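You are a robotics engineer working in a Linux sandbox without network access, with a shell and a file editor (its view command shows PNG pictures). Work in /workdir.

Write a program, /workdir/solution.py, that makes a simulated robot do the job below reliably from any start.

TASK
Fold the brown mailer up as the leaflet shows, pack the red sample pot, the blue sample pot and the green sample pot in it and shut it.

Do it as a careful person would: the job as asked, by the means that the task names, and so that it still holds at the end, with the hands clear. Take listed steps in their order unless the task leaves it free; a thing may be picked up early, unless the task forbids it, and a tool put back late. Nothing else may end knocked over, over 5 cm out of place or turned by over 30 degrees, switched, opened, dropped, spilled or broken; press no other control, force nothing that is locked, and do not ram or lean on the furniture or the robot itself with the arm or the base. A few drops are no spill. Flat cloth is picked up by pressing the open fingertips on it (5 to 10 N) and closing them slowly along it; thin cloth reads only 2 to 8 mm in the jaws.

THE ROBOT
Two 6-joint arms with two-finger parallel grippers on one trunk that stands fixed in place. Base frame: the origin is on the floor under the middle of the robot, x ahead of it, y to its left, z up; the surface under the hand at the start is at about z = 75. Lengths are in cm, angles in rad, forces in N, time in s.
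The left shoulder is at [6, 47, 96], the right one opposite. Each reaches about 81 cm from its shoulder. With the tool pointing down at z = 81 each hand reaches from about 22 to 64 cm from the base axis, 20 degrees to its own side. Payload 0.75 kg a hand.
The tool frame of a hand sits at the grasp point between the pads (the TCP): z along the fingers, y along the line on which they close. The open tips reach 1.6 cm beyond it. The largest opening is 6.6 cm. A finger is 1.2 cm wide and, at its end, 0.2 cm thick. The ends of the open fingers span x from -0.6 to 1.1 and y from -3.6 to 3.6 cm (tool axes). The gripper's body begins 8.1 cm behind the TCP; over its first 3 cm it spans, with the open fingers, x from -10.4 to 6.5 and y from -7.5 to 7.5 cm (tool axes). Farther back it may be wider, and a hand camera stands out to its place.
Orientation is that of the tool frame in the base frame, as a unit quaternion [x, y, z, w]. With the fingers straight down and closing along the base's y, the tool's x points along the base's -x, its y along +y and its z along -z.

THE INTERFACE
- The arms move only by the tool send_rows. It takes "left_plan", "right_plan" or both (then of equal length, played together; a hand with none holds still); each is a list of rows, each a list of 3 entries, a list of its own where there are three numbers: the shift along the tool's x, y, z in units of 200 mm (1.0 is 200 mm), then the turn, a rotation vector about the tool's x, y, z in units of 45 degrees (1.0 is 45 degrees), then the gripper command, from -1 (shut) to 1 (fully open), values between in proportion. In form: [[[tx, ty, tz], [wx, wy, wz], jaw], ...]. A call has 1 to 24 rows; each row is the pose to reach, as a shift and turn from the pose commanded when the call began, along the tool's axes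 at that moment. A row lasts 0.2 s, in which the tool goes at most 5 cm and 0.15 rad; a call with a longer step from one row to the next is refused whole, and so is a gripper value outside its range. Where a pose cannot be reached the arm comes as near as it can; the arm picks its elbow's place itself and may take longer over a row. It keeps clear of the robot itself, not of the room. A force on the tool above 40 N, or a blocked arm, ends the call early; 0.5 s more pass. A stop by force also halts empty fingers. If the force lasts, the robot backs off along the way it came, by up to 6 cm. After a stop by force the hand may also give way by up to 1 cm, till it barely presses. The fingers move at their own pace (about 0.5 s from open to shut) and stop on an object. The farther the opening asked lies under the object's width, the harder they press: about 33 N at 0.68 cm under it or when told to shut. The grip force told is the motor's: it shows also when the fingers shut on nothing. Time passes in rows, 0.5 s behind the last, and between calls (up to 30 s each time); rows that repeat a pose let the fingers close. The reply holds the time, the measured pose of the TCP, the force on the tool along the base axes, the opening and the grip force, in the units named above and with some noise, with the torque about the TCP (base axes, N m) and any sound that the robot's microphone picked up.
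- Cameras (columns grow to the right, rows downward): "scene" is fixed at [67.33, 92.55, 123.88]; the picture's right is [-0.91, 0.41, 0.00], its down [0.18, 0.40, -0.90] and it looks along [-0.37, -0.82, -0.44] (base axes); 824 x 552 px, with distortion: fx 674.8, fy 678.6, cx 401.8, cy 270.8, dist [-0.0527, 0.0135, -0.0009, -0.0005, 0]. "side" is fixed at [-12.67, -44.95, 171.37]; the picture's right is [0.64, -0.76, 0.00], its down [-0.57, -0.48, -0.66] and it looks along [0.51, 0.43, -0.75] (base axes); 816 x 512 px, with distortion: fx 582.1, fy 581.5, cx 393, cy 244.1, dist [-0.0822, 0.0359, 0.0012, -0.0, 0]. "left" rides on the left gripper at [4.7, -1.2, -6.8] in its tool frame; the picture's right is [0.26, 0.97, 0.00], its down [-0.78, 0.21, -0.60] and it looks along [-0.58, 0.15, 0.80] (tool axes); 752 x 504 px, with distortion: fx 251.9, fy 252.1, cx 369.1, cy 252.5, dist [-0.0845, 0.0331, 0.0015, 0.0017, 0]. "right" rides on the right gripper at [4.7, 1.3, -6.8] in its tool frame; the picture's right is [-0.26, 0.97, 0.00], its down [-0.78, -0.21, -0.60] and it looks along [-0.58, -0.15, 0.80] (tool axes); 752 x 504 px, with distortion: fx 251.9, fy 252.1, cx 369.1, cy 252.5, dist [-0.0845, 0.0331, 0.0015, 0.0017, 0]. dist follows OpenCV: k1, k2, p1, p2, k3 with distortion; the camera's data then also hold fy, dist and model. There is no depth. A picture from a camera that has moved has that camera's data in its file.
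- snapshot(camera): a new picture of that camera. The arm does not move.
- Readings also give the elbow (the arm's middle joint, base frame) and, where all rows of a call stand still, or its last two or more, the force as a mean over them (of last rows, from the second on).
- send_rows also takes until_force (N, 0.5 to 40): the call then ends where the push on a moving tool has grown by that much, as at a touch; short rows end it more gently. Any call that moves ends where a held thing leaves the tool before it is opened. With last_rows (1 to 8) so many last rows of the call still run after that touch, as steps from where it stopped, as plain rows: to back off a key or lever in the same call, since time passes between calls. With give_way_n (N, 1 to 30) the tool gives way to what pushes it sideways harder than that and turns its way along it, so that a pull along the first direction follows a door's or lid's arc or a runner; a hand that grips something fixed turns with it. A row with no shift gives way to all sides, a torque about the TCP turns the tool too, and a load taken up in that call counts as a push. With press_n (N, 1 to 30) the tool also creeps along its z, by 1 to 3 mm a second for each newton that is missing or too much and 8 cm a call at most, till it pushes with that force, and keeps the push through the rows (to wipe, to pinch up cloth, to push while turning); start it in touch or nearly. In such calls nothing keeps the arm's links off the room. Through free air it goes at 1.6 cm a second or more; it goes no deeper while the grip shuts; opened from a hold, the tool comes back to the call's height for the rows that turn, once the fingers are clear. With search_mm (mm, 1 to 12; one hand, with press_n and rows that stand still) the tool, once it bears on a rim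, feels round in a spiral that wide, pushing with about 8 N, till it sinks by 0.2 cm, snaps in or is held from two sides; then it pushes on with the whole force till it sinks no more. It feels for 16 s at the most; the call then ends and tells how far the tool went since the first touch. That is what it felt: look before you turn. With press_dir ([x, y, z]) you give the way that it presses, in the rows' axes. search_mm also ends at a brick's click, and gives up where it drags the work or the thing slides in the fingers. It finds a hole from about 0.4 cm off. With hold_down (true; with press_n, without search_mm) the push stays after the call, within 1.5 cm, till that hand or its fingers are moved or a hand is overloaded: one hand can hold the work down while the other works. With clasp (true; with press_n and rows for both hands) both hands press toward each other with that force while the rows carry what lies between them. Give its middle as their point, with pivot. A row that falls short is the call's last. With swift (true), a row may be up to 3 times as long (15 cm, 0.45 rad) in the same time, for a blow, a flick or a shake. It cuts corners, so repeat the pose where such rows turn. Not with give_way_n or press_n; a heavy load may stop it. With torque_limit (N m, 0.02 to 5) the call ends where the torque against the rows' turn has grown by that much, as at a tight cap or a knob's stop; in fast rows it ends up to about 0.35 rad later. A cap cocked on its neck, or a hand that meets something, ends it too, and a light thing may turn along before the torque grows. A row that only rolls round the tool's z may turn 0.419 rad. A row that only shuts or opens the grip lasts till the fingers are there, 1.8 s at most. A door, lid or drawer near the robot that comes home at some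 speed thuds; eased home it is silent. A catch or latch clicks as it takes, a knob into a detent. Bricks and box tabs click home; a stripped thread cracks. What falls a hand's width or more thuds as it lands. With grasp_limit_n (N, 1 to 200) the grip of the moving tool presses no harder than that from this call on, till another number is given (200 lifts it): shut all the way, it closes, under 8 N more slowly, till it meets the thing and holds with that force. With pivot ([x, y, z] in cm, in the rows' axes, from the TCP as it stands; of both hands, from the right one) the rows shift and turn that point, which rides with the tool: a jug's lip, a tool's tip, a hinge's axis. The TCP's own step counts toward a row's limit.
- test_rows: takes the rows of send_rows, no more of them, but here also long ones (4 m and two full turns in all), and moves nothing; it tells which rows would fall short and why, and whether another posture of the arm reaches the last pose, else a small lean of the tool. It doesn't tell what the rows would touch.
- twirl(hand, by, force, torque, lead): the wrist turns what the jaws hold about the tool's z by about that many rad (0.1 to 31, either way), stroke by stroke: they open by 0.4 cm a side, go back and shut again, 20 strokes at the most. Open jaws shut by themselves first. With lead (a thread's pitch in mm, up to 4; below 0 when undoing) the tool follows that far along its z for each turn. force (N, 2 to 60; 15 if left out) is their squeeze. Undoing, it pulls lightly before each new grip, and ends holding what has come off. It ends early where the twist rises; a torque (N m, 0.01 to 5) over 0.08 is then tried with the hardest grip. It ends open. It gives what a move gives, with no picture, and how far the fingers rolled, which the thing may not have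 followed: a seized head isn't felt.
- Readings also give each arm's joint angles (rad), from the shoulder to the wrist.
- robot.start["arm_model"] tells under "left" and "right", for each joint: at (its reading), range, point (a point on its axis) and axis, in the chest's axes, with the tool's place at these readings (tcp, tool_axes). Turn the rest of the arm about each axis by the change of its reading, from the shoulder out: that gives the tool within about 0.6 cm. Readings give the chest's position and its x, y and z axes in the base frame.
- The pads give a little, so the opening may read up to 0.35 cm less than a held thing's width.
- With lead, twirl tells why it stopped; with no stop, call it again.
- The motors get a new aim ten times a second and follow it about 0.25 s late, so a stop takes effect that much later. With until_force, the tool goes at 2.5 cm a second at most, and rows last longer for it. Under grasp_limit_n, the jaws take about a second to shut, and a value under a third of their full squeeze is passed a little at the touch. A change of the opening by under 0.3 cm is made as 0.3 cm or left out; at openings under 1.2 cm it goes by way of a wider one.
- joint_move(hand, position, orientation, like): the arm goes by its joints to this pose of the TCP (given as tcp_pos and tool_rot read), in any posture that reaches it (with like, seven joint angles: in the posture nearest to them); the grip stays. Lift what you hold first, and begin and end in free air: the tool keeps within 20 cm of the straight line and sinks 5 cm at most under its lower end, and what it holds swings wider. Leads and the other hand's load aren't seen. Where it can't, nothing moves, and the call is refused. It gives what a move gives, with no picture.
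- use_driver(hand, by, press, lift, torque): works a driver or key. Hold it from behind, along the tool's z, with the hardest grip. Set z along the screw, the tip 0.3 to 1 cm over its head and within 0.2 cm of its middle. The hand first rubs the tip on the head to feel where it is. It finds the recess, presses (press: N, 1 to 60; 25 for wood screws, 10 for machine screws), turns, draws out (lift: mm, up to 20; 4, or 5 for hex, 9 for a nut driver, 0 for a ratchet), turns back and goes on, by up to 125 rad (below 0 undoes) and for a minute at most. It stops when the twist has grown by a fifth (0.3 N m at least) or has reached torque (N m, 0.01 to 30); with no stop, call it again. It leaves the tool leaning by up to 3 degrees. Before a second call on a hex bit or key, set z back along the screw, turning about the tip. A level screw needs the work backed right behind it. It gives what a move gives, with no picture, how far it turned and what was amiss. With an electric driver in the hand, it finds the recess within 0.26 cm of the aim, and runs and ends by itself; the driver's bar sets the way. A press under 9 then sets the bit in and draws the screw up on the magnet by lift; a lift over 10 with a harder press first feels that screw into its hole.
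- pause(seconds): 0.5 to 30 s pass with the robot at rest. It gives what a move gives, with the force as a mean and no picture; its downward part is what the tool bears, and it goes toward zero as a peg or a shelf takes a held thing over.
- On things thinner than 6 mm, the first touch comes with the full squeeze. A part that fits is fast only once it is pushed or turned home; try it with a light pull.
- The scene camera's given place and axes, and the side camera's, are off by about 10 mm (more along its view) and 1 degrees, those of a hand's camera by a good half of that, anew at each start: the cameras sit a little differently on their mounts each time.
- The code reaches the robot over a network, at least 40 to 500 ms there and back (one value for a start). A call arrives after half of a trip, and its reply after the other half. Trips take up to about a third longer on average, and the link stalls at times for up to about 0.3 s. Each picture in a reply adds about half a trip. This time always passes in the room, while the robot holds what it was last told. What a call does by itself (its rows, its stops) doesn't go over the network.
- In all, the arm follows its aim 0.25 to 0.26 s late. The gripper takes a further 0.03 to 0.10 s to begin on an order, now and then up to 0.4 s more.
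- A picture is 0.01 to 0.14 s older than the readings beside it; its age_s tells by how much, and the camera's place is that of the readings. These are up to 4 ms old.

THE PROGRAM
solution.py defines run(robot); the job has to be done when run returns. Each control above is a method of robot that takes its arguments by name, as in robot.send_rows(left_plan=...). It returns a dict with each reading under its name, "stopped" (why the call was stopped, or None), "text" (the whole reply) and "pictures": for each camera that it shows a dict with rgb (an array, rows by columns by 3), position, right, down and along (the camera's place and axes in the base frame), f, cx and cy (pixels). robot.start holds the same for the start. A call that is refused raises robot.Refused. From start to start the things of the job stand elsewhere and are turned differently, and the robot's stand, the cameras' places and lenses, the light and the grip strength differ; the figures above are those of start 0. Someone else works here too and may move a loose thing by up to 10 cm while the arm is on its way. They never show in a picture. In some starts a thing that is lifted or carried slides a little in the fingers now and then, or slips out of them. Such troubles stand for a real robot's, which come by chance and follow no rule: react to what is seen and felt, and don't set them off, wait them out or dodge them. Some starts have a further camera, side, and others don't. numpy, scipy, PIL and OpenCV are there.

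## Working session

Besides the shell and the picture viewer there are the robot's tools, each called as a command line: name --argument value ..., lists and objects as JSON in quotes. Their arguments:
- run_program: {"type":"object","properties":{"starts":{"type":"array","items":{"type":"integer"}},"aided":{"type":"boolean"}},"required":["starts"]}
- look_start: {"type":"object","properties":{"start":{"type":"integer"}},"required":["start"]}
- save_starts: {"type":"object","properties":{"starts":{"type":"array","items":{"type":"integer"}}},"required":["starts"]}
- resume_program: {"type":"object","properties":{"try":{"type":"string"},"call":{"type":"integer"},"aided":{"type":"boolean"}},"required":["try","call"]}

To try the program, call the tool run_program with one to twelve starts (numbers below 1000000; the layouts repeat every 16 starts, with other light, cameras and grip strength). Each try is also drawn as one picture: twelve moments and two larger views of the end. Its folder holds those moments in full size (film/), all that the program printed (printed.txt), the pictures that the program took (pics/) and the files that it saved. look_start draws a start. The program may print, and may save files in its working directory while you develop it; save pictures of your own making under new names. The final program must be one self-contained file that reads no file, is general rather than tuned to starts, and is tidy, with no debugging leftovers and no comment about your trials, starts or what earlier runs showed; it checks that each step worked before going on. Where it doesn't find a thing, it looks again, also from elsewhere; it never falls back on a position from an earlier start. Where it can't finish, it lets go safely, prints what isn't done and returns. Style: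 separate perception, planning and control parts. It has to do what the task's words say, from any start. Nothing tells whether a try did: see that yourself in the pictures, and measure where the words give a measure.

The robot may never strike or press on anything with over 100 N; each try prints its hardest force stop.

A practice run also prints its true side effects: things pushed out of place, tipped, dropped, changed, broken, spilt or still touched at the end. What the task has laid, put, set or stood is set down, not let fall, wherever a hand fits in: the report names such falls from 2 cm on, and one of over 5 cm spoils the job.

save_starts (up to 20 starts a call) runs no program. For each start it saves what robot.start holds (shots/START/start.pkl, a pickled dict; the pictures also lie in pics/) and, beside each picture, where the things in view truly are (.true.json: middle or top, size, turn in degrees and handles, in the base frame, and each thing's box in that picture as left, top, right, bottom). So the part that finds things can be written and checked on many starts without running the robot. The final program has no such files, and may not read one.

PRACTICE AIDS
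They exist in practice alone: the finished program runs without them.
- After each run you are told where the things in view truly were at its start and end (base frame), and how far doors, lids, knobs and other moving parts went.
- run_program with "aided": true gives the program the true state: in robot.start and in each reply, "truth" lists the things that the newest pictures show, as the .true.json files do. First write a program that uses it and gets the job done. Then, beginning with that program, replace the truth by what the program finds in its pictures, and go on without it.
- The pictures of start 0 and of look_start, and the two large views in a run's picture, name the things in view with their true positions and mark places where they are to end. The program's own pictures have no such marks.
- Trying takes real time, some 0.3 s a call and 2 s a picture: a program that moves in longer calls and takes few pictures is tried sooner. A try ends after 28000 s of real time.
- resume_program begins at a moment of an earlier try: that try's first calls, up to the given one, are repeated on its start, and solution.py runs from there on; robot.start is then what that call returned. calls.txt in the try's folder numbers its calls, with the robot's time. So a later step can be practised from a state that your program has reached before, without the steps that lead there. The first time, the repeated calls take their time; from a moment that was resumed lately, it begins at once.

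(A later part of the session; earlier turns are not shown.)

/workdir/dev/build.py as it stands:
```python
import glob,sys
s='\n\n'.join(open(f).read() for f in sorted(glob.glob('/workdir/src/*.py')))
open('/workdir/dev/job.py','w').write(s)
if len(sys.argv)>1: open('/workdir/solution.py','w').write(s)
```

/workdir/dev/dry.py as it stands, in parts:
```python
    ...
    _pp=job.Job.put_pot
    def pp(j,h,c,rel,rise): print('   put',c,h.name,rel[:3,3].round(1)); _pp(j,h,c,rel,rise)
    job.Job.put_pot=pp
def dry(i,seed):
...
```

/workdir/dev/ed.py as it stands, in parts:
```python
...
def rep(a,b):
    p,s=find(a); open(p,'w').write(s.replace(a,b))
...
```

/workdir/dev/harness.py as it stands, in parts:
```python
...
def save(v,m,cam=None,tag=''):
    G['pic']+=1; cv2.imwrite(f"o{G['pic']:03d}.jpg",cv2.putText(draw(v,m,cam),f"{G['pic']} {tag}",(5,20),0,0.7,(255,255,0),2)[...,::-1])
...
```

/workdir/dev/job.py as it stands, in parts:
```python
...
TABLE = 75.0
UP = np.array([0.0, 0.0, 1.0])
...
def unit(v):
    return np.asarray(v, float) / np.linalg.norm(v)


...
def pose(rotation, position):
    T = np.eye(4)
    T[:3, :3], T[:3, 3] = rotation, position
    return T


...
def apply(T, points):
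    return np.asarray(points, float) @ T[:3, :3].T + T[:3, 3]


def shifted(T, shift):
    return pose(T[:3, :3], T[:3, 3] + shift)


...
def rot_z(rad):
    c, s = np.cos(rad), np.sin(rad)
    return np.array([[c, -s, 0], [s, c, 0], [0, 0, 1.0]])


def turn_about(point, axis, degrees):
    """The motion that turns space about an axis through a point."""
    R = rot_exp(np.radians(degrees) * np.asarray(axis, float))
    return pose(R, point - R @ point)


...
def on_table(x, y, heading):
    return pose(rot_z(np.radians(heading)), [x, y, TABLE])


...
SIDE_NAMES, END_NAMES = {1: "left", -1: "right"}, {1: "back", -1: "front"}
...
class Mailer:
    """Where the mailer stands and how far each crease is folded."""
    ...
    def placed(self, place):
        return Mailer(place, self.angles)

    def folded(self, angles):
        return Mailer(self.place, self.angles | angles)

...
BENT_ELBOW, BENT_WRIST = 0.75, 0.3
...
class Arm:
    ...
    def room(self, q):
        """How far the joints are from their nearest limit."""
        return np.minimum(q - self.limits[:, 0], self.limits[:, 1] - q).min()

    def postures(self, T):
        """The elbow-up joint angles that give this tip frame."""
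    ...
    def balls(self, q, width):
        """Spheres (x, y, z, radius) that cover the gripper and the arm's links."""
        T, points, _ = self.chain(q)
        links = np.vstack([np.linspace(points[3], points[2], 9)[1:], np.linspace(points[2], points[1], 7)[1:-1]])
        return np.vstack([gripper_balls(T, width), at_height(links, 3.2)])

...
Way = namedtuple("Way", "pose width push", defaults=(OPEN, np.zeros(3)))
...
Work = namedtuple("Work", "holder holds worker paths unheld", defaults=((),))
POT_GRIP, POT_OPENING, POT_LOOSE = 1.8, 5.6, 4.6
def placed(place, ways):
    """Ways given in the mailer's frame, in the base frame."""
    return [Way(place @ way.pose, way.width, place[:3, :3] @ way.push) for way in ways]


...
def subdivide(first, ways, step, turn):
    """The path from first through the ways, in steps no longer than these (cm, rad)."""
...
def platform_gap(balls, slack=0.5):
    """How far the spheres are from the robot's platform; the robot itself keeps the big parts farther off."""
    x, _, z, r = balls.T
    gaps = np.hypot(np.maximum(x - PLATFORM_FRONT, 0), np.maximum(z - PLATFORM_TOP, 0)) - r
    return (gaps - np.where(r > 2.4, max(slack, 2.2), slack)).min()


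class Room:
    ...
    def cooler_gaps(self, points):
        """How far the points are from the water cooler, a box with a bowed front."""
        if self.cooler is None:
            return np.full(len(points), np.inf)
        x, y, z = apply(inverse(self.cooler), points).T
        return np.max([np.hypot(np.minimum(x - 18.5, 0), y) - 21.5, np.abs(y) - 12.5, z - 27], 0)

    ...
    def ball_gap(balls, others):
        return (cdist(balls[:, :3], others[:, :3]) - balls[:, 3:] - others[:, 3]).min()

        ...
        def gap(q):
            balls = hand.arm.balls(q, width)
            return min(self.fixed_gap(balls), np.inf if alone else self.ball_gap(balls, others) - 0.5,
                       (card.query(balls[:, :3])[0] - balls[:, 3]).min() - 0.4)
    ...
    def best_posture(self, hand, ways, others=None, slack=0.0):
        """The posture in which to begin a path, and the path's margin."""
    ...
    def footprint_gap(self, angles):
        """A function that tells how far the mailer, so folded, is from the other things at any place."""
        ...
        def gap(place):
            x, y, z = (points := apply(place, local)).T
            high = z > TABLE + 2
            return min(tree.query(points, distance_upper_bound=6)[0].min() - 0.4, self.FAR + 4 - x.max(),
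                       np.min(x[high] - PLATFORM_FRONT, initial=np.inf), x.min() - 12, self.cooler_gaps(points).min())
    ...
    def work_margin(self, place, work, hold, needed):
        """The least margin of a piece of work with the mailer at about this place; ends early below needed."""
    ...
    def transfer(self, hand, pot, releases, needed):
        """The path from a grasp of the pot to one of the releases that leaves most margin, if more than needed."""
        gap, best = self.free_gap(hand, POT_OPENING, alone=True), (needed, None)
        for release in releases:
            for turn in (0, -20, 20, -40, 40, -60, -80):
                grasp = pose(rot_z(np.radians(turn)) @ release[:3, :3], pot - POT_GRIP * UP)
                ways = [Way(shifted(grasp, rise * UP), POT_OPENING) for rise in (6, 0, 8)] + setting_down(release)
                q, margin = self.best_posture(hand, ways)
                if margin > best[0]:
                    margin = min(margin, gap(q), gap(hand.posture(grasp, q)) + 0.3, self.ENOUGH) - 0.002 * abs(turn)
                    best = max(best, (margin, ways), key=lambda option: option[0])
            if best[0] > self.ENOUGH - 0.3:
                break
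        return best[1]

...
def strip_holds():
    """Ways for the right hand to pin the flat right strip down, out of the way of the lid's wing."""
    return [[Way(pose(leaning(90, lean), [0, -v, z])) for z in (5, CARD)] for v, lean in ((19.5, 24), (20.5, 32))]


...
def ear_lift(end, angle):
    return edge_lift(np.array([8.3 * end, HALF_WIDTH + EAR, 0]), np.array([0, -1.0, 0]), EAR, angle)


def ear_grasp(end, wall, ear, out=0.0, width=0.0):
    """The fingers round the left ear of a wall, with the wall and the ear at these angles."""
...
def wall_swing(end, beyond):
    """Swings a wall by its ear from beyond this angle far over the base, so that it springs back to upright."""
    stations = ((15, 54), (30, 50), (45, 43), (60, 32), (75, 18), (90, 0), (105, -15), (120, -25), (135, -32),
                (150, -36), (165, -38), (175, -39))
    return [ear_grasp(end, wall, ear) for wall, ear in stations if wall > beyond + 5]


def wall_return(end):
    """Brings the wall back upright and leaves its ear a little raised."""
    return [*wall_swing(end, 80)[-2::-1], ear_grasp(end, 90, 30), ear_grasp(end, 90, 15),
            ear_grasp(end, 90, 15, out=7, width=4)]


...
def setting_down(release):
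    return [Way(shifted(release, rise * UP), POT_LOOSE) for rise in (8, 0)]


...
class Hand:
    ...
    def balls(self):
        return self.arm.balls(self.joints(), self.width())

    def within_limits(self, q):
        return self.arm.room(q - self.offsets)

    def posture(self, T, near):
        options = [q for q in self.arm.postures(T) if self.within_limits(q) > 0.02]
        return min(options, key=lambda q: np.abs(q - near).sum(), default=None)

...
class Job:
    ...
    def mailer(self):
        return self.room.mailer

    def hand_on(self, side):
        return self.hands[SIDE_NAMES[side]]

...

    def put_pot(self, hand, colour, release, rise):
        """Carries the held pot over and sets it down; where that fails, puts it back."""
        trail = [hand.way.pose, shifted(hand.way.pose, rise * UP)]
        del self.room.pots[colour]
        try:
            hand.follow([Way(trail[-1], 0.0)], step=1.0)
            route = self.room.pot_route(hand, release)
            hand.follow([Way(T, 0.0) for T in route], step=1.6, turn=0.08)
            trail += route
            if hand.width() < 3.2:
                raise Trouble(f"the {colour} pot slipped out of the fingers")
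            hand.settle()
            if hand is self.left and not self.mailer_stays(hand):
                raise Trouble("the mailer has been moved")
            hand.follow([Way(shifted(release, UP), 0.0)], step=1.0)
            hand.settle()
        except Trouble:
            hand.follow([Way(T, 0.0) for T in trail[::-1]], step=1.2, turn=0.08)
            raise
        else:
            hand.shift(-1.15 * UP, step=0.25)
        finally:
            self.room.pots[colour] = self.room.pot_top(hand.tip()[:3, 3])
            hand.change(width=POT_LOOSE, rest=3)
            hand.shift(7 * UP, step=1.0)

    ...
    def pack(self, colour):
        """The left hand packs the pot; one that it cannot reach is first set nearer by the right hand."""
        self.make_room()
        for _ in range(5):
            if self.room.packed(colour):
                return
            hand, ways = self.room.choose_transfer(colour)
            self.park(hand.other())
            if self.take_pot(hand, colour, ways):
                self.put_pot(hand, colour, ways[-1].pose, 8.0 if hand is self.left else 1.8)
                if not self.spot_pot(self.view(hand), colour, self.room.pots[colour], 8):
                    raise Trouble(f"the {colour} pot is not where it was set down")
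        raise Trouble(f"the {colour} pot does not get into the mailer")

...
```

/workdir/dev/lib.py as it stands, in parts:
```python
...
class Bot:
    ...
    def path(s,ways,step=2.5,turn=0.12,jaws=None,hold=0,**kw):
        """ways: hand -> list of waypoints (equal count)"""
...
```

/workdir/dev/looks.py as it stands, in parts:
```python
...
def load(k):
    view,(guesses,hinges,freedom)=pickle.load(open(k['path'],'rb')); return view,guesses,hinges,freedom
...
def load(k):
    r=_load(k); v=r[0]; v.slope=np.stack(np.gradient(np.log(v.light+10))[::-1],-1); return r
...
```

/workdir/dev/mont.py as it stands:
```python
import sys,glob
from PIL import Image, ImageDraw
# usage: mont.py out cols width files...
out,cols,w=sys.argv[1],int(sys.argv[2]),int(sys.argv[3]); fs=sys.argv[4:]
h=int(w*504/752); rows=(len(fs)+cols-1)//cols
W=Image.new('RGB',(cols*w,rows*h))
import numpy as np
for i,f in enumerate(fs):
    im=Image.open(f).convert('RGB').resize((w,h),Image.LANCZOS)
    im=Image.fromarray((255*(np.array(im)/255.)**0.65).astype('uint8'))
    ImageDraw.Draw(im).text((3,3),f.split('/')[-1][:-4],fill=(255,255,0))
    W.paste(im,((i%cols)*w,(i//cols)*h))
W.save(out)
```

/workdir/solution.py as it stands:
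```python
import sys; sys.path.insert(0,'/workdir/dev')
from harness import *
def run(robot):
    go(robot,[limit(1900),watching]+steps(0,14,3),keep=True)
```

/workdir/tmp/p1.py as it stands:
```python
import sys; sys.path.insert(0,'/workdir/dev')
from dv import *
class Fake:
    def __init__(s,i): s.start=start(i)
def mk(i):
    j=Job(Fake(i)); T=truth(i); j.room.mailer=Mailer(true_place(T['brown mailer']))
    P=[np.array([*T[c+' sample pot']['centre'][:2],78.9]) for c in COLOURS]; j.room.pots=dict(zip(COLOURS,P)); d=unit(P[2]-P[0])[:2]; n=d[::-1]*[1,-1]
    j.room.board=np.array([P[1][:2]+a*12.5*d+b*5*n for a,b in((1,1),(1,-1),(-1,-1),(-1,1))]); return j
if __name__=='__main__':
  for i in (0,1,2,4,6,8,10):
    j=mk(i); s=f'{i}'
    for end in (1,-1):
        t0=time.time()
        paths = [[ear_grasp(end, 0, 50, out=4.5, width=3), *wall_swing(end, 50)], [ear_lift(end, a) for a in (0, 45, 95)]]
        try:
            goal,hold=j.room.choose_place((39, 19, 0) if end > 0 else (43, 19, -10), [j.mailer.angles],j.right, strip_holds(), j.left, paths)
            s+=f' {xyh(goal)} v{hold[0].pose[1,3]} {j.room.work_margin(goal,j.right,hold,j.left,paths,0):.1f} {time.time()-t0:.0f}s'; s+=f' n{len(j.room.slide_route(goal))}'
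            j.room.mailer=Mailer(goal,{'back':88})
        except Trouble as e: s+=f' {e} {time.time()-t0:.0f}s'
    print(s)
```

```bash
cd /workdir; for s in 80 81 82 83 86 88 89 90 92 93 94 95; do echo -n "$s: "; grep -h "^== step" runs/076_start$s/log.txt | sed -E 's/== step([0-9]+) done: call [0-9]+ t=([0-9]+).*/\1:\2/' | tr '\n' ' '; echo; done; cat dev/ed.py
cat > tmp/e1.py <<'EOF'
import sys; sys.path.insert(0,'/workdir/dev')
from ed import *
rep('''        """The path from a grasp of the pot to one of the releases that leaves most margin, if more than needed."""''',
'''        """The path from a grasp of the pot to one of the releases that leaves most margin, if more than needed.

        The hand may grasp a little more upright than it lets go."""''')
rep('''            for turn in (0, -20, 20, -40, 40, -60, -80):
                grasp = pose(rot_z(np.radians(turn)) @ release[:3, :3], pot - POT_GRIP * UP)
                ways = [Way(shifted(grasp, rise * UP), POT_OPENING) for rise in (6, 0, 8)] + setting_down(release)
                q, margin = self.best_posture(hand, ways)
                if margin > best[0]:
                    margin = min(margin, gap(q), gap(hand.posture(grasp, q)) + 0.3, self.ENOUGH) - 0.002 * abs(turn)
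                    best = max(best, (margin, ways), key=lambda option: option[0])
''','''            for righting, turn in product((0, 8) if hand.name == "left" else (0,), (0, -20, 20, -40, 40, -60, -80)):
                held = pose(rot_z(np.radians(turn)) @ release[:3, :3], pot - POT_GRIP * UP)
                grasp = turn_about(held[:3, 3], unit(np.cross(UP, held[:3, 2])), righting) @ held
                ways = [Way(T, POT_OPENING) for T in (shifted(grasp, 6 * UP), grasp, shifted(held, 8 * UP))]
                ways += setting_down(release)
                q, margin = self.best_posture(hand, ways)
                if margin > best[0]:
                    margin = min(margin, gap(q), gap(hand.posture(grasp, q)) + 0.3, self.ENOUGH)
                    best = max(best, (margin - 0.002 * abs(turn) - 0.03 * righting, ways), key=lambda option: option[0])
''')
rep('''    def put_pot(self, hand, colour, release, rise):
        """Carries the held pot over and sets it down; where that fails, puts it back."""
        trail = [hand.way.pose, shifted(hand.way.pose, rise * UP)]
''','''    def put_pot(self, hand, colour, ways, rise):
        """Carries the held pot over and sets it down; where that fails, puts it back."""
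        release, trail = ways[-1].pose, [hand.way.pose, pose(ways[2].pose[:3, :3], hand.way.pose[:3, 3] + rise * UP)]
''')
rep("self.put_pot(hand, colour, ways[-1].pose, 8.0","self.put_pot(hand, colour, ways, 8.0")
EOF
python3 tmp/e1.py; python3 dev/build.py; sed -i "s/def pp(j,h,c,rel,rise): print('   put',c,h.name,rel\[:3,3\].round(1)); _pp(j,h,c,rel,rise)/def pp(j,h,c,rel,rise): print('   put',c,h.name,rel[1].pose[:3,3].round(1),np.degrees(np.arccos(-rel[1].pose[2,2])).round(),rel[-1].pose[:3,3].round(1)); _pp(j,h,c,rel,rise)/" dev/dry.py
export OMP_NUM_THREADS=1 OPENBLAS_NUM_THREADS=1; (PL=1 python3 dev/dry.py 1 2 8 | grep -v place > tmp/d0.txt & PL=1 python3 dev/dry.py 1 3 10 6 | grep -v place > tmp/d1.txt; wait); cat tmp/d0.txt tmp/d1.txt
```

```text
80: 0:79 1:95 2:333 3:505 4:648 5:706 6:845 7:937 8:986 9:1127 10:1246 11:1303 12:1339 13:1494 14:1557 
81: 0:80 1:85 2:289 3:442 4:573 5:628 6:781 7:862 8:907 9:1136 10:1225 11:1304 12:1365 
82: 0:72 1:78 2:225 3:384 4:514 5:561 6:723 7:809 8:868 9:998 10:1092 11:1134 12:1174 13:1328 14:1389 
83: 0:72 1:78 2:301 3:460 4:545 5:595 6:749 7:831 8:898 9:1035 
86: 0:81 1:88 2:316 3:481 4:609 5:664 6:809 7:897 8:946 9:1090 10:1152 11:1213 12:1284 13:1452 14:1519 
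88: 0:88 1:101 2:360 3:533 4:640 5:689 6:853 7:950 8:1010 9:1248 
89: 0:94 1:101 2:316 3:500 4:641 5:697 6:844 7:936 8:1004 9:1164 10:1224 11:1297 12:1388 13:1563 14:1629 
90: 0:82 1:90 2:270 3:446 4:603 5:654 6:802 7:894 8:956 9:1114 10:1179 11:1211 12:1282 13:1453 14:1519 
92: 0:84 1:91 2:272 3:445 4:518 5:616 6:778 7:868 8:922 9:1069 10:1173 11:1248 12:1328 13:1501 14:1566 
93: 0:85 1:94 2:275 3:440 4:527 5:578 6:733 7:819 8:868 9:1006 10:1102 11:1174 12:1252 13:1580 14:1643 
94: 0:78 1:89 2:267 3:428 4:496 5:600 6:851 7:936 8:987 9:1331 10:1501 11:1568 12:1637 
95: 0:95 1:103 2:313 3:502 4:658 5:724 6:954 7:1056 8:1113 9:1277 10:1395 11:1520 12:1607 13:1985 14:2056 
"""tiny edit helpers for the src files"""
import glob
def find(t):
    c=[(p,open(p).read()) for p in sorted(glob.glob('/workdir/src/*.py'))]; c=[(p,s) for p,s in c if t in s]
    assert len(c)==1 and c[0][1].count(t)==1,(t,[(p,s.count(t)) for p,s in c]); return c[0]
def rep(a,b):
    p,s=find(a); open(p,'w').write(s.replace(a,b))
def span(s,head):
    i=s.index(head); i=s.rfind('\n',0,i)+1; ind=len(s[i:])-len(s[i:].lstrip(' ')); j=s.index('\n',i)+1; end=j
    while j<len(s):
        k=s.find('\n',j); k=len(s) if k<0 else k+1; l=s[j:k]
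        if l.strip():
            if len(l)-len(l.lstrip(' '))<=ind: break
            end=k
        j=k
    return i,end
def fn(head,new):
    """replaces the def that starts with head"""
    p,s=find(head); i,j=span(s,head); open(p,'w').write(s[:i]+new.strip('\n')+'\n'+s[j:])
def drop(head):
    p,s=find(head); i,j=span(s,head); open(p,'w').write(s[:i]+s[j:].lstrip('\n'))
def after(head,new):
    p,s=find(head); i,j=span(s,head); gap='\n' if new.strip('\n').startswith(' ') else '\n\n'; open(p,'w').write(s[:j]+gap+new.strip('\n')+'\n'+s[j:])
def show(*heads):
    for head in heads: p,s=find(head); i,j=span(s,head); print(s[i:j])
   put red right [ 35.1 -16.3  77.1] 5.0 [28.   0.  76.6]
   put red left [28.  -0.  76.6] 16.0 [39.8 12.7 76.9]
   put blue left [35.7 -8.8 77.1] 24.0 [40.  19.1 76.9]
   put green left [36.3 -1.3 77.1] 11.0 [36.2 16.  76.9]
2 t=1148 cpu=20 dt 
   put red left [28.3  0.1 77.1] 16.0 [36.7 17.8 76.9]
   put blue left [35.7 -0.6 77.1] 24.0 [37.6 24.2 76.9]
   put green right [43.2 -1.3 77.1] 18.0 [32.   0.  77.1]
   put green left [32.   0.  77.1] 11.0 [33.5 21.6 76.9]
8 t=1325 cpu=39 ddtHH 
   put red right [ 27.2 -13.   77.1] 5.0 [32.   0.  76.6]
   put red left [32.   0.  76.6] 16.0 [38.7 13.7 76.9]
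   put blue right [ 34.6 -12.2  77.1] 5.0 [32.   0.  76.6]
   put blue left [32.   0.  76.6] 16.0 [38.9 20.1 76.9]
   put green right [ 42.1 -11.4  77.1] 5.0 [32.   0.  76.6]
   put green left [32.   0.  76.6] 11.0 [35.1 17.  76.9]
3 t=1248 cpu=15 dtG 
   put red left [33.6 -3.  77.1] 24.0 [41.5 13.  76.9]
   put blue left [ 33.  -10.4  77.1] 24.0 [41.3 19.4 76.9]
   put green right [ 32.4 -17.9  77.1] 5.0 [32.  -2.  77.1]
   put green left [32.  -2.  77.1] 11.0 [37.7 16.1 76.9]
10 t=1156 cpu=16 dt 
   put red left [30.  -5.5 77.1] 16.0 [38.5 15.4 76.9]
   put blue left [37.4 -6.3 77.1] 24.0 [38.4 21.8 76.9]
   put green right [44.9 -7.1 77.1] 18.0 [36.   2.  76.6]
   put green left [36.   2.  76.6] 11.0 [34.8 18.6 76.9]
6 t=1151 cpu=14 dt 
```

```bash
cd /workdir; ls shots/4/pics shots | head -40; ls runs | grep -E "start(4|36|68|84|52)$"; cat shots/4/pics/*scene.true.json | python3 -c "
import json,sys
for t in json.load(sys.stdin): 
    if 'mailer ' not in t['name']: print({k:v for k,v in t.items() if k in('name','centre','top','size','yaw')})"; python3 dev/mont.py tmp/m.png 2 800 shots/4/pics/*scene.png shots/4/pics/*side.png shots/4/pics/*left.png shots/4/pics/*right.png
```

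```text
shots:
0
1
10
11
12
13
14
15
2
3
4
5
6
7
8
9

shots/4/pics:
000_left.json
000_left.png
000_left.true.json
000_right.json
000_right.png
000_right.true.json
000_scene.json
000_scene.png
000_scene.true.json
000_side.json
000_side.png
000_side.true.json
029_start4
030_start4
034_start4
043_start4
044_start4
045_start4
068_start36Traceback (most recent call last):
  File "<string>", line 4, in <module>
    if 'mailer ' not in t['name']: print({k:v for k,v in t.items() if k in('name','centre','top','size','yaw')})
                        ~^^^^^^^^
TypeError: string indices must be integers, not 'str'
```

View /workdir/tmp/m.png

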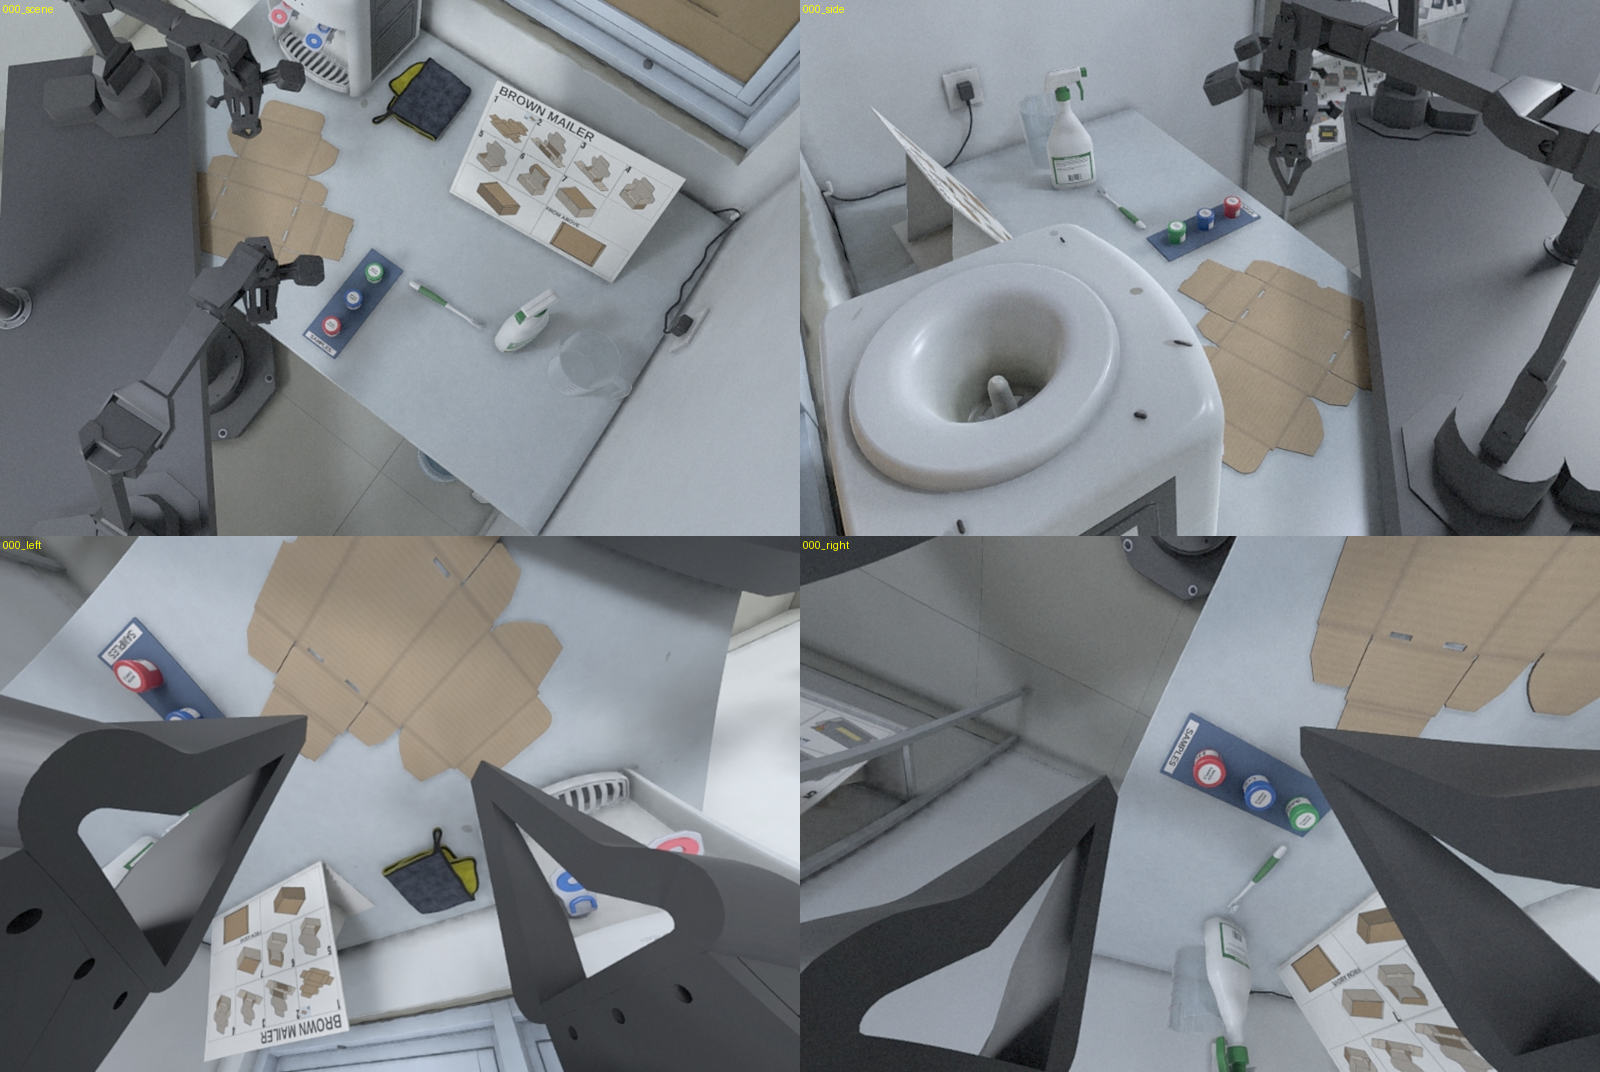

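```bash
cd /workdir; cat > tmp/q3.py <<'EOF'
import sys; sys.path.insert(0,'/workdir/tmp'); sys.path.insert(0,'/workdir/dev')
from p1 import *
M4=np.diag([1,-1,1,1.])
def mir(ways,side): return ways if side>0 else [Way(M4@w.pose@M4,w.width,w.push*[1,-1,1]) for w in ways]
j=mk(4); R=j.room; R.cooler=pose(rot_z(np.pi/4),[46.15,52.95,95])
end=int(sys.argv[1])
if end<0: R.mailer=j.mailer.folded({'back':88})
gap=R.footprint_gap(j.mailer.angles)
for side in (1,-1):
    paths = [[ear_grasp(end, 0, 50, out=4.5, width=3), ear_grasp(end, 0, 50), *wall_swing(end, 0), *wall_return(end)],
                 [ear_lift(end, angle) for angle in (0, 45, 95)]]
    work=Work(j.hand_on(-side),[mir(h,side) for h in strip_holds()],j.hand_on(side),[mir(p,side) for p in paths])
    res=[]; t0=time.time()
    for spot in product(range(26,50,2),range(6,32,2),range(-20,81,10)):
        pl=on_table(*spot); g=gap(pl)
        if g<0.3: continue
        m=max(R.work_margin(pl,work,h,-0.5) for h in work.holds)
        if m>-0.5: res.append((round(min(m,g),1),spot))
    res.sort(reverse=True); print('end',end,'side',side,len(res),res[:14],round(time.time()-t0))
EOF
export OMP_NUM_THREADS=1 OPENBLAS_NUM_THREADS=1; (python3 tmp/q3.py 1 > tmp/d0.txt 2>&1 & python3 tmp/q3.py -1 > tmp/d1.txt 2>&1; wait); cat tmp/d0.txt tmp/d1.txt
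cat > tmp/q4.py <<'EOF'
import sys; sys.path.insert(0,'/workdir/dev')
from dry import *
def rw(j,end): j.room.mailer=Mailer(on_table(36,18,20),j.mailer.angles|{END_NAMES[end]:88})
job.Job.raise_wall=rw
dry(4,1)
EOF
PL=1 TRIES=1 python3 tmp/q4.py; python3 -c "
import json
for t in json.load(open('shots/4/pics/000_scene.true.json'))['things']: 
    if 'mailer ' not in t['name']: print({k:v for k,v in t.items() if k in('name','centre','top','size','yaw')})"
```

```text
end 1 side 1 0 [] 6
end 1 side -1 0 [] 2
end -1 side 1 0 [] 6
end -1 side -1 0 [] 8
   place tip_up<fold_ear [36.  17.4  0. ] [-5.9  0.8  3.5]
   place lower_side<lock_side [34.  15.1 10. ] [-5.9  4.   3.5]
   place tip_up<fold_ear [37.  10.8  0. ] [-5.9  0.8  3.5]
   place lower_side<lock_side [37.  10.7 -3.4] [-5.9 -3.   3.5]
   place lower_side<lock_side [38. 10. 21.] [-5.9 -3.   3.5]
   place lower_side<lock_side [38. 16.  0.] [-5.9 -3.   3.5]
   place make_room<pack [33.  19.1 12. ] [ 5.9 -5.2 11.8]
   put red right [ 44.7 -11.2  77.1] 5.0 [36.   0.  76.6]
   put red left [36.  -0.  76.6] 24.0 [35.7 16.2 76.9]
   place make_room<pack [32.7 18.9 11.5] [ 5.9 -5.2 11.8]
   put blue right [50.  -5.8 77.1] 18.0 [32.   0.  76.6]
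   put blue left [32.  -0.  76.6] 24.0 [34.4 22.5 76.9]
   place make_room<pack [32.7 18.9 11.5] [ 5.9 -5.2 11.8]
   put green right [55.2 -0.5 77.1] 42.0 [32.   0.  76.6]
   put green left [32.  -0.  76.6] 11.0 [31.4 18.6 76.9]
   place make_room<fold_flaps [32.7 18.9 11.5] [ 5.9 -5.2 11.8]
4 t=1072 cpu=56 HG 
{'name': 'brown mailer', 'centre': [30.0, 18.4, 75.1], 'size': [18.6, 11.8, 0.3], 'yaw': -25.0}
{'name': 'red sample pot', 'centre': [44.7, -11.2, 77.2], 'size': [3.8, 3.8, 3.4], 'yaw': -45.0}
{'name': 'blue sample pot', 'centre': [50.0, -5.8, 77.2], 'size': [3.8, 3.8, 3.4], 'yaw': -45.0}
{'name': 'green sample pot', 'centre': [55.2, -0.5, 77.2], 'size': [3.8, 3.8, 3.4], 'yaw': -45.0}
{'name': 'sample board', 'centre': [50.0, -5.8, 75.2], 'size': [9.0, 25.0, 0.5], 'yaw': -45.0}
{'name': 'blue cold water paddle', 'centre': [49.6, 49.3, 95.0]}
```

```bash
cd /workdir; cat > tmp/q3.py <<'EOF'
import sys; sys.path.insert(0,'/workdir/tmp'); sys.path.insert(0,'/workdir/dev')
from p1 import *
import job
M4=np.diag([1,-1,1,1.])
def mir(ways,side): return ways if side>0 else [Way(M4@w.pose@M4,w.width,w.push*[1,-1,1]) for w in ways]
j=mk(4); R=j.room; R.cooler=pose(rot_z(np.pi/4),[46.15,52.95,95])
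end=int(sys.argv[1])
if end<0: R.mailer=j.mailer.folded({'back':88})
gap=R.footprint_gap(j.mailer.angles)
def comps(hand,ways,others=None):
    best=None
    for q in hand.arm.postures(ways[0].pose):
        c=np.full(9,99.)
        for i,way in enumerate([ways[0],*subdivide(ways[0],ways[1:],3.0,0.15)]):
            f=hand.posture(way.pose,q)
            if f is None or np.abs(f-q).max()>0.9: c[0]=-50; break
            q=f; b=hand.arm.balls(q,way.width); x,y,z,r=b.T
            pots=min((np.hypot(np.maximum(np.hypot(x-p[0],y-p[1])-1.9,0),np.maximum(z-p[2],0))-r).min() for p in R.pots.values())
            c=np.minimum(c,[15*hand.within_limits(q),7*abs(q[4])-0.5,5*(q[2]-BENT_ELBOW),platform_gap(b,1.5),(R.cooler_gaps(b[:,:3])-r).min(),pots,(z-r-TABLE)[r>1].min(),R.FAR-(x+r).max(),99 if others is None else R.ball_gap(b,others)])
        if best is None or c.min()>best[0].min(): best=(c,q)
    return best or (np.full(9,-60.),None)
N='lim sing elb plat cool pots table far other'.split()
for side in (1,-1):
    paths = [[ear_grasp(end, 0, 50, out=4.5, width=3), ear_grasp(end, 0, 50), *wall_swing(end, 0), *wall_return(end)],
                 [ear_lift(end, angle) for angle in (0, 45, 95)]]
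    res=[]
    for spot in product(range(26,50,2),range(6,32,2),range(-20,81,10)):
        pl=on_table(*spot); g=gap(pl)
        if g<0.3: continue
        c0,q=max((comps(j.hand_on(-side),placed(pl,mir(h,side))) for h in strip_holds()),key=lambda o:o[0].min())
        cs=[c0]+[comps(j.hand_on(side),placed(pl,mir(p,side)))[0] for p in paths]
        res.append((min(c.min() for c in cs),spot,g,cs))
    res.sort(key=lambda r:-r[0]); print('end',end,'side',side,len(res))
    for m,spot,g,cs in res[:7]: print('  ',spot,'%.1f g%.1f'%(m,g),' | '.join(' '.join(f'{n}{v:.1f}' for n,v in zip(N,c) if v<1) for c in cs))
EOF
export OMP_NUM_THREADS=1 OPENBLAS_NUM_THREADS=1; (python3 tmp/q3.py 1 > tmp/d0.txt 2>&1 & python3 tmp/q3.py -1 > tmp/d1.txt 2>&1; wait); cat tmp/d0.txt tmp/d1.txt
```

```text
end 1 side 1 236
   (30, 20, -10) -0.7 g1.1 plat-0.7 | plat-0.4 cool0.4 | 
   (32, 20, -10) -0.9 g1.1 plat0.9 | cool-0.9 | 
   (30, 22, -10) -1.6 g3.1 plat-0.7 | plat-0.4 cool-1.6 | 
   (32, 18, 0) -1.8 g0.5  | plat-1.8 cool-0.8 | 
   (28, 20, -10) -2.4 g1.5 plat-1.5 | plat-2.4 cool0.9 | 
   (28, 22, -10) -2.4 g2.3 plat-1.5 | plat-2.4 cool-1.0 | 
   (32, 22, -10) -2.5 g2.5 plat0.9 | cool-2.5 | 
end 1 side -1 236
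   (26, 10, 10) -50.0 g0.4 lim-50.0 | lim-50.0 elb0.2 pots0.3 | elb-0.0
   (26, 12, 10) -50.0 g0.4 lim-50.0 | lim-50.0 elb-0.1 | elb-1.4
   (26, 14, 0) -50.0 g0.9 plat-0.5 | lim-50.0 | elb-1.0
   (26, 14, 10) -50.0 g0.4 lim-50.0 | lim-50.0 elb-0.4 | lim-50.0 elb-1.5
   (26, 16, 0) -50.0 g1.8 lim1.0 plat-0.5 | lim-50.0 elb0.7 | lim-50.0 elb-0.9
   (26, 16, 10) -50.0 g0.4 lim-50.0 | lim-50.0 | lim-50.0 elb-1.7
   (26, 18, -10) -50.0 g0.3  | lim-50.0 sing0.3 | lim-50.0 elb-0.5
end -1 side 1 648
   (38, 10, -20) -1.1 g1.6  | plat-1.1 cool-0.6 | 
   (38, 8, -20) -1.1 g1.0  | plat-1.1 | 
   (38, 6, -20) -1.1 g0.4  | plat-1.1 | 
   (38, 12, -20) -2.5 g2.3  | plat-1.1 cool-2.5 | 
   (36, 8, -20) -2.9 g2.8 sing1.0 plat0.9 | plat-2.9 | 
   (36, 6, -20) -2.9 g1.7 sing0.9 plat0.9 | plat-2.9 | 
   (36, 12, -20) -2.9 g4.1 plat0.9 | plat-2.9 cool-1.7 | 
end -1 side -1 648
   (26, 8, 0) -4.7 g1.8 plat-0.5 | sing0.0 plat-4.7 | plat-2.8
   (26, 10, -10) -4.7 g0.3  | sing-0.3 plat-4.7 | plat-2.8
   (26, 10, 0) -4.7 g1.8 plat-0.5 | sing-0.1 plat-4.7 | plat-2.8
   (26, 16, 0) -4.7 g1.8 lim1.0 plat-0.5 | sing0.5 plat-4.7 | plat-2.8
   (26, 18, 0) -4.7 g1.8 lim0.9 plat-0.5 | sing0.9 plat-4.7 | elb0.4 plat-2.8
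   (26, 20, 0) -4.7 g1.8 lim0.8 plat-0.5 | plat-4.7 | elb-0.8 plat-2.8
   (28, 8, -10) -4.7 g2.3  | sing-0.0 plat-4.7 | plat-2.8
```

```bash
cd /workdir; sed -i 's/for side in (1,-1):/for side in (1,):/; s/product(range(26,50,2),range(6,32,2),range(-20,81,10))/product(np.arange(26,50,1.0),np.arange(2,32,1.0),range(-70,11,5))/; s/res\[:7\]/res[:16]/' tmp/q3.py; export OMP_NUM_THREADS=1 OPENBLAS_NUM_THREADS=1; (python3 tmp/q3.py 1 > tmp/d0.txt 2>&1 & python3 tmp/q3.py -1 > tmp/d1.txt 2>&1; wait); cat tmp/d0.txt tmp/d1.txt; sed -n '/^def find_cooler/,/^def /p' src/c_see.py
```

```text
end 1 side 1 1321
   (np.float64(31.0), np.float64(19.0), -10) 0.0 g0.4 plat0.0 | plat0.6 cool0.5 | 
   (np.float64(32.0), np.float64(19.0), -10) -0.2 g0.5 plat0.9 | cool-0.2 | 
   (np.float64(31.0), np.float64(20.0), -10) -0.3 g1.3 plat0.0 | plat0.6 cool-0.3 | 
   (np.float64(32.0), np.float64(19.0), -5) -0.6 g0.7  | plat-0.1 cool-0.6 | 
   (np.float64(30.0), np.float64(20.0), -10) -0.7 g1.1 plat-0.7 | plat-0.4 cool0.4 | 
   (np.float64(30.0), np.float64(21.0), -10) -0.7 g2.1 plat-0.7 | plat-0.4 cool-0.6 | 
   (np.float64(32.0), np.float64(20.0), -10) -0.9 g1.1 plat0.9 | cool-0.9 | 
   (np.float64(31.0), np.float64(21.0), -10) -1.1 g2.3 plat0.0 | plat0.6 cool-1.1 | 
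   (np.float64(31.0), np.float64(17.0), -5) -1.1 g0.4  | plat-1.1 | 
   (np.float64(31.0), np.float64(18.0), -5) -1.1 g0.6  | plat-1.1 cool0.6 | 
   (np.float64(31.0), np.float64(19.0), -5) -1.1 g1.3  | plat-1.1 cool-0.3 | 
   (np.float64(31.0), np.float64(20.0), -5) -1.3 g2.0  | plat-1.1 cool-1.3 | 
   (np.float64(29.0), np.float64(22.0), -10) -1.4 g3.2 plat-1.3 | plat-1.4 cool-1.3 | 
   (np.float64(29.0), np.float64(19.0), -10) -1.4 g0.4 plat-1.3 | plat-1.4 | 
   (np.float64(29.0), np.float64(21.0), -10) -1.4 g2.3 plat-1.3 | plat-1.4 cool-0.4 | 
   (np.float64(29.0), np.float64(20.0), -10) -1.4 g1.3 plat-1.3 | plat-1.4 cool0.6 | 
end -1 side 1 6436
   (np.float64(40.0), np.float64(8.0), -25) 1.1 g0.8  |  | 
   (np.float64(40.0), np.float64(10.0), -30) 1.0 g3.2  |  | 
   (np.float64(40.0), np.float64(9.0), -30) 1.0 g2.8  |  | 
   (np.float64(40.0), np.float64(7.0), -25) 1.0 g0.5  |  | 
   (np.float64(39.0), np.float64(8.0), -25) 1.0 g1.6 sing1.0 |  | 
   (np.float64(40.0), np.float64(8.0), -30) 0.9 g2.3 sing0.9 | elb1.0 | 
   (np.float64(39.0), np.float64(7.0), -25) 0.9 g1.2 sing0.9 |  | 
   (np.float64(39.0), np.float64(6.0), -25) 0.8 g0.6 sing0.8 |  | 
   (np.float64(38.0), np.float64(8.0), -25) 0.8 g2.5 sing0.9 | plat0.8 | 
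   (np.float64(38.0), np.float64(9.0), -25) 0.8 g2.9 sing1.0 | plat0.8 cool0.8 | 
   (np.float64(40.0), np.float64(7.0), -30) 0.8 g1.7 sing0.8 | lim0.9 elb0.8 | 
   (np.float64(38.0), np.float64(7.0), -25) 0.8 g1.9 sing0.8 | plat0.8 | 
   (np.float64(38.0), np.float64(6.0), -25) 0.7 g1.3 sing0.7 | plat0.8 | 
   (np.float64(39.0), np.float64(9.0), -25) 0.6 g2.0  | cool0.6 | 
   (np.float64(40.0), np.float64(6.0), -30) 0.6 g1.0 sing0.7 | lim0.8 elb0.6 | 
   (np.float64(38.0), np.float64(5.0), -25) 0.6 g0.7 sing0.6 | plat0.8 | 
def find_cooler(view):
    """The frame of a water cooler near by, midway between its red and blue taps with x into it; or None."""
    rgb, grid = top_view(view, (55, 48), TAPS_HEIGHT, 25, 0.25)
    taps = []
    for colour in ("red", "blue"):
        tint = cv2.GaussianBlur(np.float32(colourfulness(rgb, colour) > 0.15), (0, 0), 6)
        if tint.max() < 0.25:
            return None
        taps.append(grid.reshape(-1, 3)[tint.argmax()])
    across = taps[0] - taps[1]
    return pose(rot_z(np.arctan2(-across[0], across[1])), np.mean(taps, 0)) if 8 < np.linalg.norm(across) < 12 else None
```

```bash
cd /workdir; ls runs/068_start36/pics | tr '\n' ' ' | cut -c1-900; cat runs/068_start36/log.txt | cut -c1-200 | head -40; ls runs/*start0/pics | head -3; python3 - <<'EOF'
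import json,glob
for i in range(16):
    for f in glob.glob(f'shots/{i}/pics/*true.json'):
        for t in json.load(open(f))['things']:
            if 'paddle' in t['name'] or 'cooler' in t['name']: print(i,f[-16:-10],t['name'],t.get('centre'),t.get('size'),t.get('yaw'))
EOF
```

```text
000_left.json 000_left.png 000_right.json 000_right.png 000_scene.json 000_scene.png 000_side.json 000_side.png 002_scene.json 002_scene.png 003_left.json 003_left.png 005_right.json 005_right.png 010_right.json 010_right.png 014_right.json 014_right.png 019_right.json 019_right.png 024_right.json 024_right.png 027_right.json 027_right.png 035_left.json 035_left.png 040_left.json 040_left.png 048_left.json 048_left.png 054_left.json 054_left.png 059_left.json 059_left.png 065_right.json 065_right.png 083_left.json 083_left.png 099_left.json 099_left.png 114_left.json 114_left.png 129_left.json 129_left.png 137_scene.json 137_scene.png 145_left.json 145_left.png 148_right.json 148_right.png 165_left.json 165_left.png 180_left.json 180_left.png 194_left.json 194_left.png 202_left.json 202_left.png 219_left.json 219_left.png 226_scene.json 226_scene.png 238_left.json 238_left.png 241_right.
== tmax done: call 1 t=1 cpu=0
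  [2] fit#1 m=1.00 e=206 [29.  16.8 65.8]  | TRUE [30.0, 18.4, 75.1] 65.0 tilt0 
  offsets [-0.8  0.2 -0.3  2.5 -0.4 -0. ] [-1.  -0.2  0.2  2.1  0.4  0.5] [30.24 18.26 65.1 ] misfit 1.2 | TRUE [30.0, 18.4, 75.1] 65.0 tilt0 
== step0 done: call 50 t=70 cpu=4
== step1 done: call 55 t=76 cpu=1
  place [39. 22.  0.]
  [68] look#2 m=1.00 e=186 [31.5 17.6 60.4] z75.1 tilt [0. 0.] front=-3 | TRUE [31.2, 17.9, 75.2] 60.0 tilt0 
  [81] look#3 m=0.99 e=187 [32.5 17.9 53.8] z75.1 tilt [0. 0.] front=-4 | TRUE [32.2, 18.2, 75.1] 53.0 tilt0 
  [94] look#4 m=0.99 e=180 [33.2 18.  46.6] z75.1 tilt [0.  0.1] front=-4 | TRUE [33.0, 18.2, 75.2] 46.0 tilt0 
  [107] look#5 m=1.00 e=214 [35.4 20.5 35.9] z75.1 tilt [0.  0.1] front=-2 | TRUE [35.3, 20.7, 75.2] 35.0 tilt0 
  [113] send_rows stopped in row 11 (left hand): the force on the tool passed its limit at 40 N (the readings are from after the stop); the commanded pose is now the measured one []
Trouble: a move was stopped: stopped in row 11 (left hand): the force on the tool passed its limit at 40 N (the readings are from after the stop); the commanded pose is now the measured one.
  !! [113] t=159 raise_wall>slide>drag>g>follow>play
   TRUE [35.5, 22.6, 75.2] 29.0 tilt0 
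  [121] look#7 m=1.00 e=221 [35.7 22.4 29.7] z75.2 tilt [-0.  0.]  | TRUE [35.5, 22.6, 75.2] 29.0 tilt0 
  place [39. 22.  0.]
  [139] look#8 m=1.00 e=220 [35.2 22.5 16.2] z75.2 tilt [0. 0.] front=2 | TRUE [35.0, 22.7, 75.2] 16.0 tilt0 
  [152] look#9 m=1.00 e=219 [37.5 21.7  7.1] z75.2 tilt [0. 0.] front=2 | TRUE [37.4, 22.0, 75.2] 7.0 tilt0 
  [165] look#10 m=1.00 e=219 [38.6 22.1  2.4] z75.2 tilt [0. 0.] front=2 | TRUE [38.4, 22.3, 75.2] 2.0 tilt0 
  [172] look#11 m=1.00 e=212 [38.4 21.8  2.8] z75.2 tilt [0. 0.] front=2 | TRUE [38.3, 22.0, 75.2] 2.0 tilt0 
  [187] look#12 m=1.00 e=226 [38.7 21.4  1.9] z75.2 tilt [0. 0.] front=3 lbe=62 | TRUE [38.5, 21.5, 75.2] 2.0 tilt0 lbe=60
  [191] joint_move None ['the left forearm leant on something, up to 5 N']
  [192] joint_move stopped (left hand): the arm was blocked (forearm on something outside); the commanded pose is now the measured one ['the left forearm leant on something, up to 33 N']
Trouble: the left arm did not get to its posture.
  !! [192] t=280 raise_wall>swing_wall>reach>begin>travel>jump
   TRUE [38.5, 21.5, 75.2] 2.0 tilt0 lbe=60
  [197] send_rows None ['the left forearm leant on something, up to 5 N']
  [200] joint_move stopped (left hand): the force on the tool passed its limit at 40 N (the readings are from after the stop); the commanded pose is now the measured one []
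  [204] look#14 m=0.99 e=221 [38.7 21.3  2.1] z75.2 tilt [0. 0.] front=4 lbe=61 | TRUE [38.5, 21.6, 75.2] 2.0 tilt0 lbe=60
  place [38.74 21.3   2.15]
  [215] look#15 m=0.99 e=208 [38.6 20.8  2.3] z75.1 tilt [0. 0.] front=3 lbe=61 | TRUE [38.4, 21.1, 75.2] 2.0 tilt0 lbe=60
  [218] joint_move None ['the left forearm leant on something, up to 5 N']
  [219] joint_move stopped (left hand): the arm was blocked; the commanded pose is now the measured one ['the left forearm leant on something, up to 21 N']
Trouble: the left arm did not get to its posture.
  !! [219] t=319 raise_wall>swing_wall>reach>begin>travel>jump
   TRUE [38.4, 21.0, 75.2] 2.0 tilt0 lbe=60
  [221] send_rows None ['the left forearm leant on something, up to 6 N']
FAILED <function steps.<locals>.stage.<locals>.f at 0x7f92300b0a40> Trouble('gave up') []
   TRUE [38.4, 21.1, 75.2] 2.0 tilt0 lbe=60
runs/029_start0/pics:
000_left.json
000_left.png
4 0_side blue cold water paddle [49.6, 49.3, 95.0] None None
4 _scene blue cold water paddle [49.6, 49.3, 95.0] None None
4 _right blue cold water paddle [49.6, 49.3, 95.0] None None
4 0_left blue cold water paddle [49.6, 49.3, 95.0] None None
```

```bash
cd /workdir; python3 - <<'EOF'
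import sys; sys.path.insert(0,'/workdir/dev')
from dv import *
import json,glob
from PIL import Image
out=[]
for f in ['runs/068_start36/pics/137_scene','runs/068_start36/pics/000_side','runs/068_start36/pics/000_scene','runs/068_start36/pics/014_right','runs/068_start36/pics/019_right','runs/068_start36/pics/148_right']:
    d=json.load(open(f+'.json')); im=np.array(Image.open(f+'.png').convert('RGB')); 
    R=np.array([d['right'],d['down'],d['along']]); K=np.array([[d['f'],0,d['cx']],[0,d.get('fy',d['f']),d['cy']],[0,0,1]])
    C=pose(rot_z(np.pi/4),[46.15,52.95,95])
    for z,col in ((-20,(255,0,0)),(-7,(255,255,0)),(0,(0,255,0))):
        ys=np.linspace(-12.5,12.5,12); P=np.c_[18.5-np.sqrt(21.5**2-ys**2),ys,np.full(12,z)]; P=np.vstack([[[20,-12.5,z]],P,[[20,12.5,z]]]); W=apply(C,P)
        c=(W-d['position'])@R.T
        if (c[:,2]>1).all():
            uv=cv2.projectPoints(c,np.zeros(3),np.zeros(3),K,np.array(d['dist'],float))[0].reshape(-1,2)
            if np.abs(uv).max()<3000: cv2.polylines(im,[uv.astype(np.int32)],False,col,1)
    out.append(cv2.resize(im,(760,510)))
Image.fromarray(np.vstack([np.hstack(out[0:2]),np.hstack(out[2:4]),np.hstack(out[4:6])])).save('tmp/m.png')
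EOF
```

```text
(no output)
```

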